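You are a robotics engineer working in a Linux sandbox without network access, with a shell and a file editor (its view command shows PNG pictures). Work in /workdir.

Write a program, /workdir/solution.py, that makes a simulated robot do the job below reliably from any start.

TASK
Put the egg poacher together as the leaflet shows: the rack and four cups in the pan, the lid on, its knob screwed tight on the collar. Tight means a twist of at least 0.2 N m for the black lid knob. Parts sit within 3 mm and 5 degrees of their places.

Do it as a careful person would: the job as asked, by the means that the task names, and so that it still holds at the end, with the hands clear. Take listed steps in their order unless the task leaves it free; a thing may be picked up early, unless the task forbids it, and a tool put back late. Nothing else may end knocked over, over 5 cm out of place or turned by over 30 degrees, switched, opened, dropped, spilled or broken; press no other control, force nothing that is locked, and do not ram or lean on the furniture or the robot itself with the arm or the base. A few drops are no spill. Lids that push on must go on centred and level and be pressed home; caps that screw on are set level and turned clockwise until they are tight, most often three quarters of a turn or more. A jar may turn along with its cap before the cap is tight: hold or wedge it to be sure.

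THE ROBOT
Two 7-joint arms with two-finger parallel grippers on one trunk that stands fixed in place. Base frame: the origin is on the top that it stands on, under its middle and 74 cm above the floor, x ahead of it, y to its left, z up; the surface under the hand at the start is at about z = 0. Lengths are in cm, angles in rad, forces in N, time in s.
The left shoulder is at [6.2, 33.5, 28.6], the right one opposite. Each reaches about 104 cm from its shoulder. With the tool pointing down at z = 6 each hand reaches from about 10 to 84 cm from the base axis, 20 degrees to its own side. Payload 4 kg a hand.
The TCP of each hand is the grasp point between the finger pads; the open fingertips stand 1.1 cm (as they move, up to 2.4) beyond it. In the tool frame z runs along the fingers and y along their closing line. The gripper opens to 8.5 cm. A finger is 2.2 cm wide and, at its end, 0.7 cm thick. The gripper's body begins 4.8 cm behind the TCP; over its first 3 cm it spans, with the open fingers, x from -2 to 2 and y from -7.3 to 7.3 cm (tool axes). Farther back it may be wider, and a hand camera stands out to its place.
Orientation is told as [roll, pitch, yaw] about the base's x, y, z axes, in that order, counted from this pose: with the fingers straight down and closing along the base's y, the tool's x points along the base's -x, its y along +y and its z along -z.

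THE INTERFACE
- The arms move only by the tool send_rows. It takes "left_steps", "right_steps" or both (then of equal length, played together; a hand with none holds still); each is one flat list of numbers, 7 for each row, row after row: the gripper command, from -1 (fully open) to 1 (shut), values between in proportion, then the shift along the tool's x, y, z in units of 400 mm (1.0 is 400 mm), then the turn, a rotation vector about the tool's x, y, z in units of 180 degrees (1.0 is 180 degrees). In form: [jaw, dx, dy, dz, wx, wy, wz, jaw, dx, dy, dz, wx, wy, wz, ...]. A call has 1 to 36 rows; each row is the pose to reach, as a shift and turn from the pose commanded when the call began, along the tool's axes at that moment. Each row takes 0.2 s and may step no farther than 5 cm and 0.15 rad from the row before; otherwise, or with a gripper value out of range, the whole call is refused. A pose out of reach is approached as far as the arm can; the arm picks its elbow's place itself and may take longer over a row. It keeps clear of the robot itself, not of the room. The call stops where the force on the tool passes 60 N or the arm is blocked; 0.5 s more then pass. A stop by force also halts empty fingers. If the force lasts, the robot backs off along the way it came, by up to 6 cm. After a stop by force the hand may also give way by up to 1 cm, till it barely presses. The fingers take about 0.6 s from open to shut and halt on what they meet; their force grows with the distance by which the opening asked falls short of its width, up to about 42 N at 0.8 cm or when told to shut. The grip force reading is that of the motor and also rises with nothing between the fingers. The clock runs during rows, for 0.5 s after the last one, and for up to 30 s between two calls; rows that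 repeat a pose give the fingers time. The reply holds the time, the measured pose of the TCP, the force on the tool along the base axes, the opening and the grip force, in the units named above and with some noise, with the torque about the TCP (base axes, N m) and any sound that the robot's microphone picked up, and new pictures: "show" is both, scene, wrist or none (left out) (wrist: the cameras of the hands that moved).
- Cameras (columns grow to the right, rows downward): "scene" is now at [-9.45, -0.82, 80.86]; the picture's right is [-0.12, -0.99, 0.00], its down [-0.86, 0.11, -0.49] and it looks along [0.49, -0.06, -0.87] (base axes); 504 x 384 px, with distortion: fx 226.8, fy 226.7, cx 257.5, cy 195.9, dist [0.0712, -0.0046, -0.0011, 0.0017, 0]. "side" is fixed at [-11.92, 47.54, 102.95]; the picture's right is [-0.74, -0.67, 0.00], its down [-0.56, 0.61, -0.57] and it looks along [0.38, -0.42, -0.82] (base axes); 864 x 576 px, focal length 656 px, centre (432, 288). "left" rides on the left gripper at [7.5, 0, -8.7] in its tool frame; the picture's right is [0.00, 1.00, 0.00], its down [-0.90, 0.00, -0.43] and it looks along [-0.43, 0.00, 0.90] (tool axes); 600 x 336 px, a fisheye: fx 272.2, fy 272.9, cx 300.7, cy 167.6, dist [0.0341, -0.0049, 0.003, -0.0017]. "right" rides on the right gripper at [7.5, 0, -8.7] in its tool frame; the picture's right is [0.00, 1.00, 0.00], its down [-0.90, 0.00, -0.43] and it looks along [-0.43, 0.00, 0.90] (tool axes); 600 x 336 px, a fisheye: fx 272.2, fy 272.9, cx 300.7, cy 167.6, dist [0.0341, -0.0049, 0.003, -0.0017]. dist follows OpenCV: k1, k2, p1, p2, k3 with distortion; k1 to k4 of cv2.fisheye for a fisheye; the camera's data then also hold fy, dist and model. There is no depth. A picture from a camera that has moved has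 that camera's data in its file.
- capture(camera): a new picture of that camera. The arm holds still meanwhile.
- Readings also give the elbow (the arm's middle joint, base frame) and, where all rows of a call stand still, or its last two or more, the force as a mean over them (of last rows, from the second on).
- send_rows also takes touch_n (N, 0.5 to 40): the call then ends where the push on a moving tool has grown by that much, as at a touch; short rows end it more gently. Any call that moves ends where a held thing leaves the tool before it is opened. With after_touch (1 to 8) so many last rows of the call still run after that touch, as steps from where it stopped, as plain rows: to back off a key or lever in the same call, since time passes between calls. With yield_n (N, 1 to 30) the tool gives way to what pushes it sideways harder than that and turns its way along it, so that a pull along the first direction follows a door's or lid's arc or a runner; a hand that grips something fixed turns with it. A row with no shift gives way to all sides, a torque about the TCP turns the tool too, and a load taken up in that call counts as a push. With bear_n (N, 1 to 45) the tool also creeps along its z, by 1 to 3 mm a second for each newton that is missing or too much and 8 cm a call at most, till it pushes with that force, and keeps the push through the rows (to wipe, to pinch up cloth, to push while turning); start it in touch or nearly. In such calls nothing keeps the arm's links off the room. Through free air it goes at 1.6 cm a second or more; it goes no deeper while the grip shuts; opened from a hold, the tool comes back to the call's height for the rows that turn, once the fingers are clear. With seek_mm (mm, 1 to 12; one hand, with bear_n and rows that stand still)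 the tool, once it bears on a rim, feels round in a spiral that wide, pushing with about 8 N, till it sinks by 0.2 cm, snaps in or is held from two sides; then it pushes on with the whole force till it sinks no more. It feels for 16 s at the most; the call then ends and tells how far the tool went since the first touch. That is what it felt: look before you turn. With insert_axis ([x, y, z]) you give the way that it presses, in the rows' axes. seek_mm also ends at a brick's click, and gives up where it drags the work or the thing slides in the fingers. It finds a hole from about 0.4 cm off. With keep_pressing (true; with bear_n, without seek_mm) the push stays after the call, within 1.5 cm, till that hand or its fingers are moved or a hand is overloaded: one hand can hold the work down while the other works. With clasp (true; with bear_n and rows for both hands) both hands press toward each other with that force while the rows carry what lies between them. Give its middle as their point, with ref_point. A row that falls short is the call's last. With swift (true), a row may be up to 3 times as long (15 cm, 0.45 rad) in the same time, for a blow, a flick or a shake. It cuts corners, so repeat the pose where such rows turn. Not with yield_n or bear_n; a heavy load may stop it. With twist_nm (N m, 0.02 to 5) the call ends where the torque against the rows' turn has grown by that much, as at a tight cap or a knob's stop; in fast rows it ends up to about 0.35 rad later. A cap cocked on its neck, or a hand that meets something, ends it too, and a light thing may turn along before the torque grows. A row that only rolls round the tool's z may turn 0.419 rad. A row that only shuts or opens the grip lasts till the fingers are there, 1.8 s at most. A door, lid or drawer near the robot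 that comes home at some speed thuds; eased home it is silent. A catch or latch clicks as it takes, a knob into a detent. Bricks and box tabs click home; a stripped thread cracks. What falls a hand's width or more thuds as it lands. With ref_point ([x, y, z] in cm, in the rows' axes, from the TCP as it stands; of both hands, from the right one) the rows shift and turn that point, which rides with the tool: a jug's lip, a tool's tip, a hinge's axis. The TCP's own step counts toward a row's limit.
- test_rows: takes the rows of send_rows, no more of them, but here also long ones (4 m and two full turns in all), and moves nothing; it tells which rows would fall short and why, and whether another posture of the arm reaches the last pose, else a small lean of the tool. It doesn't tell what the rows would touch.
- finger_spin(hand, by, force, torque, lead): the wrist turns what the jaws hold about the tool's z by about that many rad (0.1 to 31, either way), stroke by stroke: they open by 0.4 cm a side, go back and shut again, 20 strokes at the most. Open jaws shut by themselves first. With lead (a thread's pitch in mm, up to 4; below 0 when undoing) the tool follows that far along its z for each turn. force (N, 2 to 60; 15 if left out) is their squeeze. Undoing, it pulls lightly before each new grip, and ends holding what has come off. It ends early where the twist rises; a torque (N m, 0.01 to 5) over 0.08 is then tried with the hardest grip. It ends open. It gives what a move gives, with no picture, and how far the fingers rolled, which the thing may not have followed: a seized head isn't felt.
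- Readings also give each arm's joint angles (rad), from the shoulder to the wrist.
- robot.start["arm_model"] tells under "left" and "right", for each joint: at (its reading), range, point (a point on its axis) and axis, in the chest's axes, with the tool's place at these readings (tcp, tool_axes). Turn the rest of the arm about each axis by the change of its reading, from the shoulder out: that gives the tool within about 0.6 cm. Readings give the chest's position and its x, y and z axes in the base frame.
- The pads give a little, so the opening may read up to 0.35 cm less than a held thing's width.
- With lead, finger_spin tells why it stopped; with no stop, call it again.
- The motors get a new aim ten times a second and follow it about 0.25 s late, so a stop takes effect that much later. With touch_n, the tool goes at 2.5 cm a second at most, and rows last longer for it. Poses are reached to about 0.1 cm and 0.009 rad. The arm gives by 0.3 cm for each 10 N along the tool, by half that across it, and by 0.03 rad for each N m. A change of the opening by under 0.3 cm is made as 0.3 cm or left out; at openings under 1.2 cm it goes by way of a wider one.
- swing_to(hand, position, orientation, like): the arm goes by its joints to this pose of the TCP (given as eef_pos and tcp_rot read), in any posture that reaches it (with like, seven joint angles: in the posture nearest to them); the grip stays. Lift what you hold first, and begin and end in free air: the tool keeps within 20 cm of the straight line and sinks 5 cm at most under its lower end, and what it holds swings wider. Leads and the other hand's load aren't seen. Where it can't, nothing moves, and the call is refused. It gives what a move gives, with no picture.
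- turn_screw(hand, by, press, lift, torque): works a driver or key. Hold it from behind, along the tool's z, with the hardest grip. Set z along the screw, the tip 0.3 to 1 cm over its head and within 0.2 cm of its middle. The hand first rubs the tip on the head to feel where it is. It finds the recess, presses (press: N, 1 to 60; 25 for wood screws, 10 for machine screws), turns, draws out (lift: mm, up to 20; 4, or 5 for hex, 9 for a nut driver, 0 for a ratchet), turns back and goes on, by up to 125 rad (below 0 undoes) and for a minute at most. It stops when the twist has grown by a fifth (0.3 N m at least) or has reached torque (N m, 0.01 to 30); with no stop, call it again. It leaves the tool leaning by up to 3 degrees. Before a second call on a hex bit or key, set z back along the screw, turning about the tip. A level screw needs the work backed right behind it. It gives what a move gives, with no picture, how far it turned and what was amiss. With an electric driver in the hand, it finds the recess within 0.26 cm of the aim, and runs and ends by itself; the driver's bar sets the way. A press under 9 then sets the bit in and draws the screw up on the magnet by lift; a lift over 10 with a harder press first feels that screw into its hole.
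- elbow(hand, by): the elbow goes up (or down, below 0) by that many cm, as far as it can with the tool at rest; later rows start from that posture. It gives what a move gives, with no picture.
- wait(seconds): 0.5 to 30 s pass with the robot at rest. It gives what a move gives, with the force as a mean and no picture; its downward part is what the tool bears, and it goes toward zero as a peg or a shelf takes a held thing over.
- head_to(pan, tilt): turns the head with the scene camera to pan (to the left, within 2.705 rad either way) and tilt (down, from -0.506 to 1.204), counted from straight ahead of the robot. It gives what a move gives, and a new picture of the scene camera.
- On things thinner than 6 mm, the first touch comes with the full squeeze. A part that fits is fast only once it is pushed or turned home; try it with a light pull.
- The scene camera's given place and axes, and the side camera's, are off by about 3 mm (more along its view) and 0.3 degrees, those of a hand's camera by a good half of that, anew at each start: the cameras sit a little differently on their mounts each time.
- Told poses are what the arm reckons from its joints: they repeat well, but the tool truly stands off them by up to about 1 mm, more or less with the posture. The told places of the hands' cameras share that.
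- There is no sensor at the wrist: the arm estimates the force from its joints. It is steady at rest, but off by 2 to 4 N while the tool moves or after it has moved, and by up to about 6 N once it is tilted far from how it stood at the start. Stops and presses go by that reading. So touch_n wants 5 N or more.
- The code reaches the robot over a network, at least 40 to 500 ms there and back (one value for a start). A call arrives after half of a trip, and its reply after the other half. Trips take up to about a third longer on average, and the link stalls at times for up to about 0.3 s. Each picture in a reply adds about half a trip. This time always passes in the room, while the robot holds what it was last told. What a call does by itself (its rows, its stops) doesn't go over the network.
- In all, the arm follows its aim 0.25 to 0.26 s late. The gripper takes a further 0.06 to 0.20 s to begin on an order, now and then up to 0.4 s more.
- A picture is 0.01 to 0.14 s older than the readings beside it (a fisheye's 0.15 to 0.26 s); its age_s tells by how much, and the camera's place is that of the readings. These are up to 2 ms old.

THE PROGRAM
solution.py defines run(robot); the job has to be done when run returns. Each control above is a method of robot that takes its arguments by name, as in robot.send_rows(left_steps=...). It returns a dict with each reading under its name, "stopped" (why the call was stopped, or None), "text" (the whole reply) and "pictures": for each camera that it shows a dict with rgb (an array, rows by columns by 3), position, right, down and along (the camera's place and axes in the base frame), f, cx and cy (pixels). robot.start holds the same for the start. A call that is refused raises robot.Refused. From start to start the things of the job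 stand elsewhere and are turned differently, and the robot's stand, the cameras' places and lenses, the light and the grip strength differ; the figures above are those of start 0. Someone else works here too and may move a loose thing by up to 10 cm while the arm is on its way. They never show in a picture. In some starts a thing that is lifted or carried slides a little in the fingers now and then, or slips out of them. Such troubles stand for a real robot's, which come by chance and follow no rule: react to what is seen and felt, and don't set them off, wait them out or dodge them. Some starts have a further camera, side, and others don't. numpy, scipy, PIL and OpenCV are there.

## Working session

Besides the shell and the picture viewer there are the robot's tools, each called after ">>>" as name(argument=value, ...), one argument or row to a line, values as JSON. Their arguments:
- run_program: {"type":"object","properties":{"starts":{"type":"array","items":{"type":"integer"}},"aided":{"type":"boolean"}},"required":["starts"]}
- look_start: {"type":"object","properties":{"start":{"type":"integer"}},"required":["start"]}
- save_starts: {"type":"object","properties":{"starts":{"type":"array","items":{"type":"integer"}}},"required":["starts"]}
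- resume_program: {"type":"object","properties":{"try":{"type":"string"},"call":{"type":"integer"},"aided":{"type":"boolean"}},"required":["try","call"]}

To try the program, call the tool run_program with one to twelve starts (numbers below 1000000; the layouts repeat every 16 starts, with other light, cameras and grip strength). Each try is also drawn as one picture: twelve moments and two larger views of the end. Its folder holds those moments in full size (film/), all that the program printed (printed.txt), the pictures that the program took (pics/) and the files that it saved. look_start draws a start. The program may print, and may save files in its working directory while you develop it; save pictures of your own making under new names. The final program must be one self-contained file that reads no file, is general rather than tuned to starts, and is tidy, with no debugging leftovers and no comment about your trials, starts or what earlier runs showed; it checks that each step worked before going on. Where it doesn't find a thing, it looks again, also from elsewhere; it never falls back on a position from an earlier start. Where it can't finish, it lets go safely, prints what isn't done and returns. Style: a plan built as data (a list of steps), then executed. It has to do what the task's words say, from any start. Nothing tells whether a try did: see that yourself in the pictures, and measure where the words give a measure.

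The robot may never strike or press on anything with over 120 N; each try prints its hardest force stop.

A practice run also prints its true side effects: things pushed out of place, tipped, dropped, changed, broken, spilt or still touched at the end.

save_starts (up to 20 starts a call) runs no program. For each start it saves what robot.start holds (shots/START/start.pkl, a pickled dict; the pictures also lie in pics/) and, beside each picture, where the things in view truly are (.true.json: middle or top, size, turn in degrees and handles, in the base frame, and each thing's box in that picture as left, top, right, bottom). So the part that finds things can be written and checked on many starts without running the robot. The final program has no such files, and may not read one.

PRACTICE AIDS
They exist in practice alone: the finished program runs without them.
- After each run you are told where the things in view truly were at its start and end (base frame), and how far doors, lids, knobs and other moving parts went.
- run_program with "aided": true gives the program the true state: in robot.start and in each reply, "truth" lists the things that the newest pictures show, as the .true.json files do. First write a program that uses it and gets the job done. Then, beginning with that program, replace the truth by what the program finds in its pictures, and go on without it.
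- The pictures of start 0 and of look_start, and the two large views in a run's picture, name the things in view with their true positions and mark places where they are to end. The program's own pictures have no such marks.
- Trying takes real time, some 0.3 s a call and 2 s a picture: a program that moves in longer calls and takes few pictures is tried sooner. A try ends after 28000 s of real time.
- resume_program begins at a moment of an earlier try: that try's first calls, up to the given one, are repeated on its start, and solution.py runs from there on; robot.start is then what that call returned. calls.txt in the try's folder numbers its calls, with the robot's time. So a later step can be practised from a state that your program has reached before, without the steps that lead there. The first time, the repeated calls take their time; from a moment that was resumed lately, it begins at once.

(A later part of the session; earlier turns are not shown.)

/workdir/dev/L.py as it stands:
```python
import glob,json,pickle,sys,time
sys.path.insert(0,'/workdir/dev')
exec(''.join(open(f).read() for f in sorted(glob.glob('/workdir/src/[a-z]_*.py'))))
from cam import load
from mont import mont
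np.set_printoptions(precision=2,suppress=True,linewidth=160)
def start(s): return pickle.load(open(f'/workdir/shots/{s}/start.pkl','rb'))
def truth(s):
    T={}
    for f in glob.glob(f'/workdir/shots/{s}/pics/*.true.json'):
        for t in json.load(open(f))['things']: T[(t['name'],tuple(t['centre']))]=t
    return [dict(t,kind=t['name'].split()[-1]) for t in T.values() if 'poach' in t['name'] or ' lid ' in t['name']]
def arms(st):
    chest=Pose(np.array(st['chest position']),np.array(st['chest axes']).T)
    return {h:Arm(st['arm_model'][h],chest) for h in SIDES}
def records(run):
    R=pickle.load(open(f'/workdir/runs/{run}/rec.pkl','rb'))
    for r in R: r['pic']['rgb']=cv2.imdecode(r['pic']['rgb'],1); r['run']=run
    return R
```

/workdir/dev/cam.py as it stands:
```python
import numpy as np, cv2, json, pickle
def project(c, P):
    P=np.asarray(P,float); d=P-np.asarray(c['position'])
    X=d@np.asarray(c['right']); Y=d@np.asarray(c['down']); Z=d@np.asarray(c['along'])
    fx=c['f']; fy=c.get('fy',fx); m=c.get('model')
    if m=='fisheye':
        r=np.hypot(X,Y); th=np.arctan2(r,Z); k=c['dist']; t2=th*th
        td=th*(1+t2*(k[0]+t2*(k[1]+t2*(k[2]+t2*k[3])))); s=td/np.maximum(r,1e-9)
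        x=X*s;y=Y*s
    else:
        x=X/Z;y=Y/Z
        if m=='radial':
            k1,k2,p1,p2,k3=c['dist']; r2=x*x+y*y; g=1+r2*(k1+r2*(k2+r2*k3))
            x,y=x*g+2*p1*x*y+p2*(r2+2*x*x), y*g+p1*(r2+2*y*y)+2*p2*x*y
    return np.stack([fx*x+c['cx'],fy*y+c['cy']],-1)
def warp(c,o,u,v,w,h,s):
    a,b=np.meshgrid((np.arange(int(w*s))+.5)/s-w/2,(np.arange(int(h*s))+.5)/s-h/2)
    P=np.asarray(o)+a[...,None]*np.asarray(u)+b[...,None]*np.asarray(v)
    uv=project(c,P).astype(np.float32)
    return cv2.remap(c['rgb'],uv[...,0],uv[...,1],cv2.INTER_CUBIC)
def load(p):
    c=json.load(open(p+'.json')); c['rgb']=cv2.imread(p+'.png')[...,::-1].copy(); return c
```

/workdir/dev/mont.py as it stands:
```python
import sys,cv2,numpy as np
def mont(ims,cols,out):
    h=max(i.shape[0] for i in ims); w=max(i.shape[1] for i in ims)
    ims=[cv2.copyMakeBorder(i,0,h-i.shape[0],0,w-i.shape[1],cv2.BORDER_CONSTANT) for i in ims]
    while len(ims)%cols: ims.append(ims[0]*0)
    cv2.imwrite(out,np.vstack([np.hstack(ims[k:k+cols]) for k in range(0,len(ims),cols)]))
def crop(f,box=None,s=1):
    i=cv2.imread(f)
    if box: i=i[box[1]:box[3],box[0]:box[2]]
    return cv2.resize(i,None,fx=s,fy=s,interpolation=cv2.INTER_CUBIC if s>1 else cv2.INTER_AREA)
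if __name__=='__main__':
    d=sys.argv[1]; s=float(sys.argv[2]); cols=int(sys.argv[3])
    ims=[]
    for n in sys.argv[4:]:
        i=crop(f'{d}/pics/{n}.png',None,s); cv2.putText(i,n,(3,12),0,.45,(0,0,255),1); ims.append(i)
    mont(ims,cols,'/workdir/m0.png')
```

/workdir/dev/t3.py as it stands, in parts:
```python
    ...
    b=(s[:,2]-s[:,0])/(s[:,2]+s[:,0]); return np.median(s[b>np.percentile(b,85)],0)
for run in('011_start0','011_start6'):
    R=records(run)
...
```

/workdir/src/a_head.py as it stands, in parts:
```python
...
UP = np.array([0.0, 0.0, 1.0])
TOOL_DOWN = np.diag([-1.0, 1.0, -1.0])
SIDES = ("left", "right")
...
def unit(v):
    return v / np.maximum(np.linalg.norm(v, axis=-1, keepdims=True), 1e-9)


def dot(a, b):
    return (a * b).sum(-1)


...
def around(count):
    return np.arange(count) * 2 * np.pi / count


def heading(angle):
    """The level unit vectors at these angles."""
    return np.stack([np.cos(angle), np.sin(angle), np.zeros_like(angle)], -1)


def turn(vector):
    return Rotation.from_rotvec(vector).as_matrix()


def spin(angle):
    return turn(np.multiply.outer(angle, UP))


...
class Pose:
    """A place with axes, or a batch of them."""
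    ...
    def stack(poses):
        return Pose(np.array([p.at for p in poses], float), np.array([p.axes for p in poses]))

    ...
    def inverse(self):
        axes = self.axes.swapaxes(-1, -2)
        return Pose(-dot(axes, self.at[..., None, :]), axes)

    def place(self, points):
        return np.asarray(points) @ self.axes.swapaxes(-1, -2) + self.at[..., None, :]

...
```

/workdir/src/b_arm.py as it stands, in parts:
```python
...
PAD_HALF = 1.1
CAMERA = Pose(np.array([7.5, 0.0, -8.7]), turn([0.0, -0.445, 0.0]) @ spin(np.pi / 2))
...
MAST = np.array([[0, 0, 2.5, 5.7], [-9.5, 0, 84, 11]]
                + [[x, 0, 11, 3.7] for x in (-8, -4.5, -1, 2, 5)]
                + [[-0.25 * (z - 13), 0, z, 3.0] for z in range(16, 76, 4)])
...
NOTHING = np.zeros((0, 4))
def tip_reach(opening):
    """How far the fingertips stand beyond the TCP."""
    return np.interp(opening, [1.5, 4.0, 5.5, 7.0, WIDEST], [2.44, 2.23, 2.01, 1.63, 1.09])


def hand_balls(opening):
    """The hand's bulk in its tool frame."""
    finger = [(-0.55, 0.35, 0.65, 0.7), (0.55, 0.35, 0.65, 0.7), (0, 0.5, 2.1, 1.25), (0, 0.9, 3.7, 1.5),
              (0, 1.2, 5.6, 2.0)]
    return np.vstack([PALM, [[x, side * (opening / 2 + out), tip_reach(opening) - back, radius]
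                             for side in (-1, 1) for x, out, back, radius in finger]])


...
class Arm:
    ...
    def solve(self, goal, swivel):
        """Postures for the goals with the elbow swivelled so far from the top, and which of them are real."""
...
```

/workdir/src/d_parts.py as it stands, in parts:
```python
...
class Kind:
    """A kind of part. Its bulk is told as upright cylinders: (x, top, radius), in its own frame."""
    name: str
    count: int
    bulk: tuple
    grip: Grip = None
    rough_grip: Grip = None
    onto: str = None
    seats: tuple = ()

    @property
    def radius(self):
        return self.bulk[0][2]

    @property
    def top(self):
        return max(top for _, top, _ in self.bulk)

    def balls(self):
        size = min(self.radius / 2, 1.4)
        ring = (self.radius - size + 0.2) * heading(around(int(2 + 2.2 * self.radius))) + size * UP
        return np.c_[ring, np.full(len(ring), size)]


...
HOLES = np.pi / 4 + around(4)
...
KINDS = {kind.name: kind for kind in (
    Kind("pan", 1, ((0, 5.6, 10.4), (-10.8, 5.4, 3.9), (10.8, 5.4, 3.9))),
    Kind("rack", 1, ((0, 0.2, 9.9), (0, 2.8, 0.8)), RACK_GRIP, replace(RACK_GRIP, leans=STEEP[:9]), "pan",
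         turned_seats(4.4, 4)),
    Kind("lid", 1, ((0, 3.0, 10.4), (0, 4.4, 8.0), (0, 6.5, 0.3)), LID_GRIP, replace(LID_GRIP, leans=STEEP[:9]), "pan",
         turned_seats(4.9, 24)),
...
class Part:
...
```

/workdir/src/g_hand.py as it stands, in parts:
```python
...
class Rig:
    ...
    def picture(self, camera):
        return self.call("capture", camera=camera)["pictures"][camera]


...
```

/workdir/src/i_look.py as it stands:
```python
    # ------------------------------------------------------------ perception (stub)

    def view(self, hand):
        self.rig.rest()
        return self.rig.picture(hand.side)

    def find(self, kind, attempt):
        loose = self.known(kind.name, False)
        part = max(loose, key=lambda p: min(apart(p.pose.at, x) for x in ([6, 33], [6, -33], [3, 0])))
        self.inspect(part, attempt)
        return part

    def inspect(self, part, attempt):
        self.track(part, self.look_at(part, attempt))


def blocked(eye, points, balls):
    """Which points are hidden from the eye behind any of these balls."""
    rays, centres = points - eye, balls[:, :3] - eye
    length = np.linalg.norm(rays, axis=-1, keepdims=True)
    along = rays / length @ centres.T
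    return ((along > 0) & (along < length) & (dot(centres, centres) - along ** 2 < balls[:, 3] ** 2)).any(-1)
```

```bash
cd /workdir; cat > src/e_view.py <<'E'
# ---------------------------------------------------------------- pictures

def blocked(eye, points, balls):
    """Which points are hidden from the eye behind any of these balls."""
    rays, centres = points - eye, balls[:, :3] - eye
    length = np.linalg.norm(rays, axis=-1, keepdims=True)
    along = rays / length @ centres.T
    return ((along > 0) & (along < length) & (dot(centres, centres) - along ** 2 < balls[:, 3] ** 2)).any(-1)


class View:
    """One picture, told in channels that count from the mat's colour, and what may hide things in it."""

    def __init__(self, picture, balls, mount=Pose(np.zeros(3))):
        self.camera = picture
        self.eye = Pose(np.array(picture["position"]), np.array([picture[k] for k in ("right", "down", "along")]).T) @ mount
        self.balls = balls[np.linalg.norm(balls[:, :3] - self.eye.at, axis=1) > balls[:, 3]]
        self.held = None
        rgb = cv2.GaussianBlur(np.asarray(picture["rgb"], np.float32), (0, 0), 0.7)
        red, green, blue = np.moveaxis(rgb / self.mat_colour(rgb), -1, 0)
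        self.size = red.shape
        self.grey = (red + green + blue) / 3
        self.warmth = (red - blue) / (red + blue + 0.1)
        self.channels = {"steel": 4 * (red - blue), "dark": -1.5 * self.grey, "orange": red + green - 2 * blue}

    @staticmethod
    def mat_colour(rgb):
        colours = cv2.GaussianBlur(rgb, (0, 0), 2)[::4, ::4].reshape(-1, 3)
        colours = colours[colours[:, 2] > 0.5 * np.median(colours[:, 2]) + 10]
        blueness = colours[:, 2] / (colours[:, 0] + 10)
        return np.median(colours[blueness >= np.percentile(blueness, 92)], axis=0)

    def project(self, points):
        x, y, z = np.moveaxis((points - self.eye.at) @ self.eye.axes, -1, 0)
        camera = self.camera
        if camera.get("model") == "fisheye":
            radius = np.maximum(np.hypot(x, y), 1e-9)
            angle = np.arctan2(radius, z)
            scale = angle * np.polyval([*camera["dist"][::-1], 1], angle ** 2) / radius
            x, y = x * scale, y * scale
        else:
            x, y = x / np.maximum(z, 1e-2), y / np.maximum(z, 1e-2)
            k1, k2, p1, p2, k3 = camera.get("dist", np.zeros(5))
            r2 = np.minimum(x * x + y * y, 4.0)
            scale = 1 + r2 * (k1 + r2 * (k2 + r2 * k3))
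            x, y = x * scale + 2 * p1 * x * y + p2 * (r2 + 2 * x * x), y * scale + p1 * (r2 + 2 * y * y) + 2 * p2 * x * y
        return np.stack([camera["f"] * x + camera["cx"], camera.get("fy", camera["f"]) * y + camera["cy"]], -1)

    def shows(self, points, through_load=False):
        """Which points lie in the picture with neither the robot nor its load in front."""
        pixels, rays = self.project(points), points - self.eye.at
        seen = ((pixels > 3) & (pixels < np.array(self.size[::-1]) - 4)).all(-1)
        seen &= unit(rays) @ self.eye.axes[:, 2] > np.cos(1.03)
        seen[seen] = ~blocked(self.eye.at, points[seen], self.balls)
        if self.held and not through_load:
            for height, inner, outer in self.held.kind.screens:
                middle, axis = self.held.pose.place([height * UP])[0], self.held.pose.axes[:, 2]
                share = (middle - self.eye.at) @ axis / np.minimum(rays @ axis, -1e-6)
                off = np.linalg.norm(self.eye.at + share[..., None] * rays - middle, axis=-1)
                seen &= (share > 1) | (off < inner) | (off > outer)
        return seen

    def sample(self, image, pixels):
        return cv2.remap(image, pixels.astype(np.float32), None, cv2.INTER_CUBIC, borderMode=cv2.BORDER_REPLICATE)


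# ---------------------------------------------------------------- fitting outlines to edges

FAINT = 0.05


@dataclass(frozen=True)
class Rim:
    """The outline of a turned shape, by its (radius, height) corners; of a hole, with `way` -1."""
    channel: str
    corners: tuple
    count: int
    centre: tuple = (0.0, 0.0, 0.0)
    way: float = 1.0

    def edge(self, eye):
        """Points of the outline as seen from the eye, the way along it and the way out of the channel's stuff."""
        out, (radius, height) = heading(around(self.count)), np.array(self.corners).T
        eye = eye - self.centre
        outmost = np.arctan2(radius - (out @ eye)[:, None], eye[2] - height).argmax(1)
        return self.centre + radius[outmost, None] * out + height[outmost, None] * UP, np.cross(UP, out), self.way * out


@dataclass(frozen=True)
class Bar:
    """One side of a straight bar of this radius; `out` points roughly to that side."""
    channel: str
    ends: tuple
    out: tuple
    radius: float = 0.0
    count: int = 6

    def edge(self, eye):
        start, end = np.array(self.ends)
        points = np.linspace(start, end, self.count)
        along = np.tile(unit(end - start), (self.count, 1))
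        out = unit(np.cross(along, points - eye))
        out *= np.sign(out @ self.out)[:, None]
        return points + self.radius * out, along, out


@dataclass
class Trace:
    """An outline laid over a picture: its visible points, and how steeply each channel falls across it."""
    points: np.ndarray
    across: np.ndarray
    steps: np.ndarray
    fall: np.ndarray
    share: float

    @staticmethod
    def of(view, outline, pose, reach, through_load=False):
        eye = pose.inverse().place([view.eye.at])[0]
        edges = [piece.edge(eye) for piece in outline]
        points, along, out = (np.vstack(part) for part in zip(*edges))
        channels = np.repeat([piece.channel for piece in outline], [piece.count for piece in outline])
        points = pose.place(points)
        seen = view.shows(points, through_load)
        points, along, out, channels = points[seen], along[seen], out[seen], channels[seen]
        pixels = view.project(points)
        along, out = (view.project(points + 0.02 * way @ pose.axes.T) - pixels for way in (along, out))
        across = unit(along[:, ::-1] * [1, -1])
        across *= np.where(dot(across, out) < 0, -1, 1)[:, None]
        steps = np.arange(-reach - 2, reach + 2.1, 0.5)
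        lines, fall = pixels[:, None] + steps[:, None] * across[:, None], np.zeros((len(points), len(steps)))
        for name in set(channels):
            fall[channels == name] = view.sample(view.channels[name], lines[channels == name])
        fall = -2 * ndimage.gaussian_filter1d(fall, 1.4, order=1, mode="nearest")
        return Trace(points, across, steps[3:-3], fall[:, 3:-3], seen.mean())

    def offsets(self, reach):
        """How far out, in pixels, the likeliest edge lies at each point, and whether there is one."""
        before, middle, after = self.fall[:, :-2], self.fall[:, 1:-1], self.fall[:, 2:]
        peaks = (middle > before) & (middle >= after) & (middle > FAINT)
        merit = peaks * np.sqrt(np.clip(middle, 0, 0.5)) * np.exp(-0.5 * (self.steps[1:-1] / reach) ** 2)
        best = np.arange(len(merit)), merit.argmax(1)
        between = (before[best] - after[best]) / np.minimum(before[best] - 2 * middle[best] + after[best], -1e-9)
        return self.steps[1:-1][best[1]] + 0.25 * np.clip(between, -1, 1), peaks[best]


@dataclass
class Fit:
    """A fitted pose, the share of its visible outline that lies on edges, and its level uncertainty."""
    pose: Pose
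    support: float
    doubt: float


def fit(view, outline, guess, leeway, axes=np.eye(3), reaches=(8, 5, 3, 2, 2), through_load=False):
    """Moves an outline onto the picture's edges. `leeway` tells how far it may shift and turn along `axes`."""
    leeway, change = np.array(leeway, float), np.zeros(6)

    def posed(change):
        return Pose(guess.at + axes @ (leeway * change)[:3], turn(axes @ (leeway * change)[3:]) @ guess.axes)

    for reach in reaches:
        pose = posed(change)
        trace = Trace.of(view, outline, pose, reach, through_load)
        if len(trace.points) < 8:
            return Fit(guess, 0.0, np.inf)
        offsets, found = trace.offsets(reach)
        own, pixels = pose.inverse().place(trace.points), view.project(trace.points)
        rates = np.stack([dot(view.project(posed(change + 0.01 * way).place(own)) - pixels, trace.across) / 0.01
                          for way in np.eye(6)], 1)
        step = np.zeros(6)
        for scale in (reach, reach / 2, reach / 3, reach / 4):
            weights = found / (1 + ((offsets - rates @ step) / scale) ** 2) ** 2
            normal = rates.T * weights @ rates + np.eye(6)
            step = np.linalg.solve(normal, rates.T @ (weights * offsets) - change)
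        change = change + step
    spread = axes @ (np.linalg.inv(normal) * np.outer(leeway, leeway))[:3, :3] @ axes.T
    support = np.mean(found & (np.abs(offsets - rates @ step) < 1.2))
    return Fit(posed(change), support, np.sqrt(np.linalg.eigvalsh(spread[:2, :2])[-1]))


def pad_outline(opening):
    """The edges of the finger pads that a hand's own camera sees, in the tool frame."""
    tip, pieces = tip_reach(opening) + P_[0], []
    for side in (-1, 1):
        inner, outer = side * (opening / 2+P_[1]), side * (opening / 2 + P_[2])
        pieces += [Bar("dark", ((-PAD_HALF-P_[3], inner, tip - 0.5), (-PAD_HALF-P_[3], inner, tip - 3.0)), (-1, -side, 0), count=12),
                   Bar("dark", ((-0.7, inner, tip), (0.7, inner, tip)), (0, -side, 1), count=12),
                   Bar("dark", ((PAD_HALF, inner + side * 0.15, tip-P_[4]), (PAD_HALF, outer - side * 0.15, tip-P_[4])), (0, 0, 1)),
                   Bar("dark", ((PAD_HALF+P_[3], outer, tip - 0.4), (PAD_HALF+P_[3], outer, tip - 0.9)), (0, side, 0))]
    return pieces
P_=np.array([0,0,.7,0,.1])

E
python3 - <<'E'
s=open('/workdir/src/i_look.py').read()
s=s[:s.index('def blocked')]
open('/workdir/src/i_look.py','w').write(s)
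E
cd dev; cat >> L.py <<'E'
def tool_of(st,h): return Pose(np.array(st[h+'_eef_pos']),Rotation.from_euler('xyz',st[h+'_tcp_rot']).as_matrix()@TOOL_DOWN)
def overlay(view,outline,pose,scale=3,size=None,through=False,gamma=1):
    t=Trace.of(view,outline,pose,2,through); px=view.project(t.points); o,f=t.offsets(2) if len(px) else ([],[])
    im=np.ascontiguousarray(np.asarray(view.camera['rgb'])[...,::-1])
    if gamma!=1: im=(255*(im/255.)**gamma).astype('uint8')
    if not len(px): px=view.project(pose.at[None]); o=[]
    lo,hi=px.min(0)-10,px.max(0)+10
    if size: scale=size/max(hi-lo); c=(lo+hi)/2; lo=c-size/scale/2; hi=c+size/scale/2
    M=np.array([[scale,0,-lo[0]*scale],[0,scale,-lo[1]*scale]]); im=cv2.warpAffine(im,M,tuple(np.round((hi-lo)*scale).astype(int).tolist()),flags=cv2.INTER_CUBIC)
    for p,oo,ff in zip(px,o,f): cv2.circle(im,tuple(np.round((p-lo)*scale*16).astype(int).tolist()),20,(0,255,0) if ff and abs(oo)<1.2 else (0,0,255),-1,cv2.LINE_AA,4)
    return im
E
cat > t4.py <<'E'
from L import *
import L
V=[]
for s in range(56):
    st=start(s)
    for h in SIDES:
        v=View(st['pictures'][h],NOTHING); V.append((s,h,v,v.eye@CAMERA.inverse(),st[h+'_gripper_width'],tool_of(st,h)))
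def go():
    D=[];Rs=[];F=[]
    for s,h,v,t0,w,t in V:
        o=pad_outline(8.5); f=fit(v,o,t,[.2,.2,.2,0,0,0],t.axes,reaches=(10,6,4,2,2)); F.append(f)
        D.append([*(t.axes.T@(f.pose.at-t.at)),f.support])
        tr=Trace.of(v,o,f.pose,2); off,fo=tr.offsets(2)
        if len(off)==72: Rs.append(np.where(fo,off,np.nan))
    D=np.array(D); Rs=np.nanmedian(Rs,0); print('mean',D.mean(0)*10,'sd',D.std(0)*10,'minsup',np.sort(D[:,3])[:6]); print(Rs[:36]);print(Rs[36:]); return D,F
D,F=go()
print(np.array([v[4] for v in V]).std(), np.array([v[5].axes.T@(v[3].at-v[5].at) for v in V]).mean(0))
idx=list(np.argsort(D[:,3])[:2])+[3,40]
mont([overlay(V[i][2],pad_outline(8.5),F[i].pose,3,gamma=.6) for i in idx],2,'../m0.png')
E
python3 t4.py
```

```text
mean [ 0.09 -0.28  0.05  7.89] sd [1.45 1.26 1.88 0.6 ] minsup [0.56 0.6  0.61 0.65 0.68 0.68]
[-0.66 -0.65 -0.67 -0.63 -0.56 -0.61 -0.63 -0.53 -0.58 -0.63 -0.63 -0.61 -0.19  0.    0.03  0.04  0.03  0.04  0.05  0.03  0.03  0.04  0.04  0.01 -1.82 -1.88
 -1.76 -1.67 -1.67 -1.63 -0.31 -0.32 -0.3  -0.34 -0.34 -0.34]
[-0.75 -0.78 -0.74 -0.75 -0.78 -0.78 -0.83 -0.9  -0.89 -0.86 -0.86 -0.88 -0.15  0.05  0.08  0.04  0.06  0.06  0.01  0.05  0.03  0.01  0.06 -0.02 -1.8  -1.75
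 -1.7  -1.65 -1.68 -1.72 -0.18 -0.16 -0.15 -0.14 -0.15 -0.17]
0.008856854834026415 [ 0.02 -0.   -0.01]
```

View /workdir/m0.png

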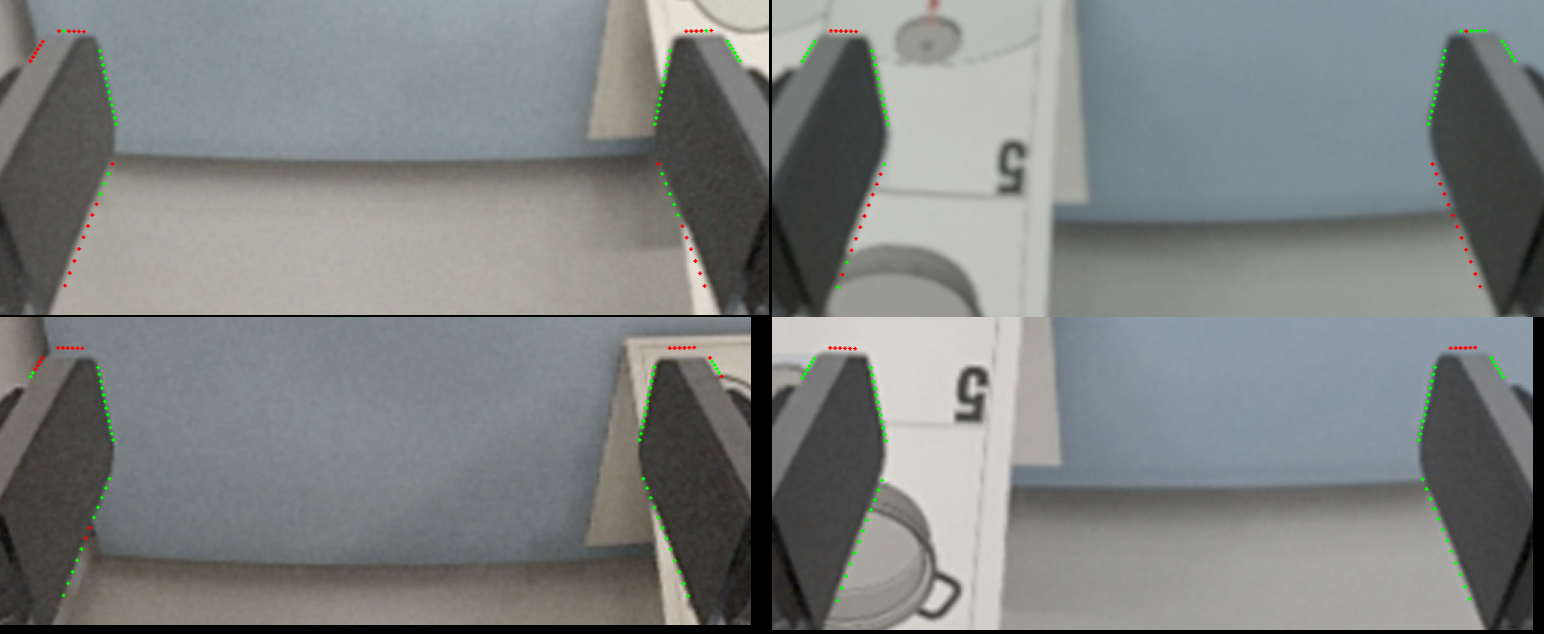

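```bash
cd /workdir; python3 - <<'E'
s=open('src/e_view.py').read()
s=s.replace('''camera.get("fy", camera["f"]) * y + camera["cy"]], -1)''','''camera.get("fy", camera["f"]) * y + camera["cy"]], -1) - 0.5''')
open('src/e_view.py','w').write(s)
E
cd dev; cat > t4.py <<'E'
from L import *
import L
V=[]
for s in range(56):
    st=start(s)
    for h in SIDES:
        v=View(st['pictures'][h],NOTHING); V.append((s,h,v,v.eye@CAMERA.inverse()))
def go():
    D=[];Rs=[];F=[]
    for s,h,v,t in V:
        o=pad_outline(8.5); f=fit(v,o,t,[.2,.2,.2,0,0,0],t.axes,reaches=(10,6,4,2,2)); F.append(f)
        D.append([*(t.axes.T@(f.pose.at-t.at)),f.support])
        tr=Trace.of(v,o,f.pose,2); off,fo=tr.offsets(2)
        if len(off)==72: Rs.append(np.where(fo,off,np.nan))
    D=np.array(D); R=np.nanmedian(Rs,0).reshape(2,36).mean(0); R=np.array([R[:12].mean(),R[12:24].mean(),R[24:30].mean(),R[30:].mean()])
    return D,F,R,np.nanmedian(np.abs(Rs))
L.P_[:]=[0,0,.7,-.05,.2]
for it in range(2):
    D,F,R,m=go(); r=np.r_[R,D.mean(0)[[0,2]]*10]; print(L.P_,'mean',D.mean(0)*10,'sd',D.std(0)*10,np.sort(D[:,3])[:4],R,m)
    J=[]
    for k in range(5):
        L.P_[k]+=.03; D2,_,R2,_=go(); L.P_[k]-=.03; J.append((np.r_[R2,D2.mean(0)[[0,2]]*10]-r)/.03)
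    J=np.array(J).T; L.P_[:]-=np.linalg.solve(J.T@J+20*np.eye(5),J.T@r)
D,F,R,m=go(); print(L.P_.round(3).tolist(),'mean',D.mean(0)*10,'sd',D.std(0)*10,np.sort(D[:,3])[:4],R,m)
print(np.corrcoef(D[:,:3].T))
E
python3 t4.py
```

```text
[ 0.    0.    0.7  -0.05  0.2 ] mean [-0.16 -0.01 -0.13  9.18] sd [1.32 1.03 1.79 0.63] [0.67 0.78 0.79 0.81] [-0.07  0.15 -0.95  0.15] 0.17626439253763243
[-0.02 -0.01  0.71 -0.06  0.26] mean [-0.13 -0.01  0.06  9.65] sd [1.31 1.03 1.87 0.45] [0.75 0.85 0.85 0.85] [-0.08  0.1  -0.24  0.05] 0.13536434539586836
[-0.018, -0.01, 0.713, -0.065, 0.284] mean [-0.06 -0.01  0.03  9.67] sd [1.31 1.03 1.87 0.45] [0.76 0.83 0.85 0.85] [-0.02  0.02 -0.07  0.02] 0.10899863726966985
[[ 1.   -0.19 -0.46]
 [-0.19  1.    0.12]
 [-0.46  0.12  1.  ]]
```

```bash
cd /workdir; python3 - <<'E'
s=open('src/e_view.py').read()
s=s[:s.index('def pad_outline')]+'''def camera_mount(view, opening):
    """How a hand's camera truly sits on its mount, judged by where it sees the open finger pads."""
    tip, half, pads = tip_reach(opening) - 0.02, 1.035, []
    for side in (-1, 1):
        inner, outer = side * (opening / 2 - 0.01), side * (opening / 2 + 0.71)
        pads += [Bar("dark", ((-half, inner, tip - 0.5), (-half, inner, tip - 3.0)), (-1, -side, 0), count=12),
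                 Bar("dark", ((-0.7, inner, tip), (0.7, inner, tip)), (0, -side, 1), count=12),
                 Bar("dark", ((1.1, inner + side * 0.15, tip - 0.28), (1.1, outer - side * 0.15, tip - 0.28)), UP),
                 Bar("dark", ((half, outer, tip - 0.4), (half, outer, tip - 0.9)), (0, side, 0))]
    tool = view.eye @ CAMERA.inverse()
    found = fit(view, pads, tool, [0.2, 0.2, 0.2, 0, 0, 0], reaches=(10, 6, 4, 2, 2))
    return Pose((tool.at - found.pose.at) @ view.eye.axes) if found.support > 0.65 else None


'''
open('src/e_view.py','w').write(s)
s=open('src/d_parts.py').read()
s=s.replace('''    seats: tuple = ()
''','''    seats: tuple = ()

    @property
    def screens(self):
        return SCREENS[self.name]
''')
open('src/d_parts.py','w').write(s)
E
cat > src/f_find.py <<'E'
SCREENS = {"rack": ((0.1, 0, 10.1),), "lid": ((0.6, 9.0, 10.8),), "cup": ((2.8, 0, 3.7), (1.2, 0, 2.9), (0, 0, 2.4)),
           "collar": ((0.3, 0, 2.3),), "knob": ((2.6, 0, 2.0), (1.3, 0, 2.0))}
G = dict(pan_r=10.3, pan_z=5.5, h_z=4.8, h_x=13.4, h_y=2.9, h_r=.45, rack_r=9.9, rack_z=.1, hole_r=3.08, hole_c=5.27, lid_r=10.4, lid_z=1.0, lid_z0=0.5,
         cup_r=3.5, cup_z=2.85, cup_z0=2.65, cup_rb=2.2, col_r=2.05, col_z=.3, ch_r=.3, ch_z=.9, knob_r=1.75, knob_z1=2.6, knob_z0=1.4)
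def outlines():
    g=type('g',(),G)
    handles=[]
    for end, side in product((-1, 1), (-1, 1)):
        handles.append(Bar("dark", ((end * g.h_x, -1.8, g.h_z), (end * g.h_x, 1.8, g.h_z)), (side*end, 0, 0), g.h_r, 8))
        for leg in (-1, 1):
            handles.append(Bar("dark", ((end * 10.9, leg * g.h_y, g.h_z), (end * 12.3, leg * g.h_y, g.h_z)), (0, side*leg, 0), g.h_r, 4))
    return {
    "pan": [Rim("steel", ((g.pan_r, g.pan_z),), 90), *handles],
    "rack": [Rim("steel", ((g.rack_r, g.rack_z),), 90), *(Rim("steel", ((g.hole_r, g.rack_z),), 24, g.hole_c * heading(a), -1) for a in HOLES)],
    "lid": [Rim("steel", ((g.lid_r, g.lid_z0), (g.lid_r, g.lid_z)), 120)],
    "cup": [Rim("orange", ((g.cup_r, g.cup_z), (g.cup_r, g.cup_z0), (g.cup_rb, 0)), 60)],
    "collar": [Rim("steel", ((g.col_r, 0), (g.col_r, g.col_z)), 48), Rim("dark", ((g.ch_r, g.ch_z),), 24)],
    "knob": [Rim("dark", ((g.knob_r, g.knob_z1), (g.knob_r, g.knob_z0)), 48)]}


E
cd dev; cat >> L.py <<'E'
def dataset(*runs):
    """records with a View and the true poses"""
    out=[]
    for run in runs:
        R=records(run); A=arms(R[0]['state'])
        mount={r['cam']:camera_mount(View(r['pic'],NOTHING),r['state'][r['cam']+'_gripper_width']) for r in R[:4] if r['cam'] in SIDES}
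        for r in R[4:]:
            st=r['state']; B=[MAST]
            for h in SIDES: B+=[A[h].base,*(b[0] for b in A[h].balls(np.array([st[h+'_joint angles']]),hand_balls(st[h+'_gripper_width'])))]
            v=r['view']=View(r['pic'],np.vstack(B),mount.get(r['cam']) or Pose(np.zeros(3)))
            r['true']=[(t['name'].split()[-1],t) for t in r['truth'] or () if t['name'].split()[-1] in KINDS and ('poach' in t['name'] or ' lid ' in t['name'])]
            if r['cam'] in r['loads']:
                k,at,ax=r['loads'][r['cam']]; v.held=Part(KINDS[k],tool_of(st,r['cam'])@Pose(at,ax).inverse())
            out.append(r)
    return out
def cases(D,kind,what=('track','gauge','confirm')):
    for r in D:
        for t in r['tags']:
            if t[0] in what and t[1]==kind: yield r,t[0],Pose(np.array(t[2]),spin(t[3]))
E
cat > t5.py <<'E'
from L import *
D=dataset('011_start0','011_start6')
for kinds,out in((('pan','rack','lid'),'m0'),(('cup','collar','knob'),'m1')):
  ims=[]
  for kind in kinds:
    C=list(cases(D,kind)); print(kind,len(C))
    for r,what,p in [C[i] for i in {'pan':(0,1,3,11),'rack':(0,2,3,4),'lid':(0,2,3,5),'cup':(0,1,3,4),'collar':(0,2,3,4),'knob':(0,1,3,4)}[kind]]:
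        o=outlines()[kind]; f=fit(r['view'],o,p,[.3,.3,0,0,0,.02],through_load=what=='gauge')
        im=overlay(r['view'],o,f.pose,size=380,through=what=='gauge'); cv2.putText(im,f"{what} {f.support:.2f} {f.pose.at-p.at}",(3,14),0,.45,(255,0,255),1); ims.append(im)
  mont(ims,4,f'../{out}.png')
E
python3 t5.py
```

```text
pan 26
rack 12
lid 33
cup 46
collar 10
knob 13
```

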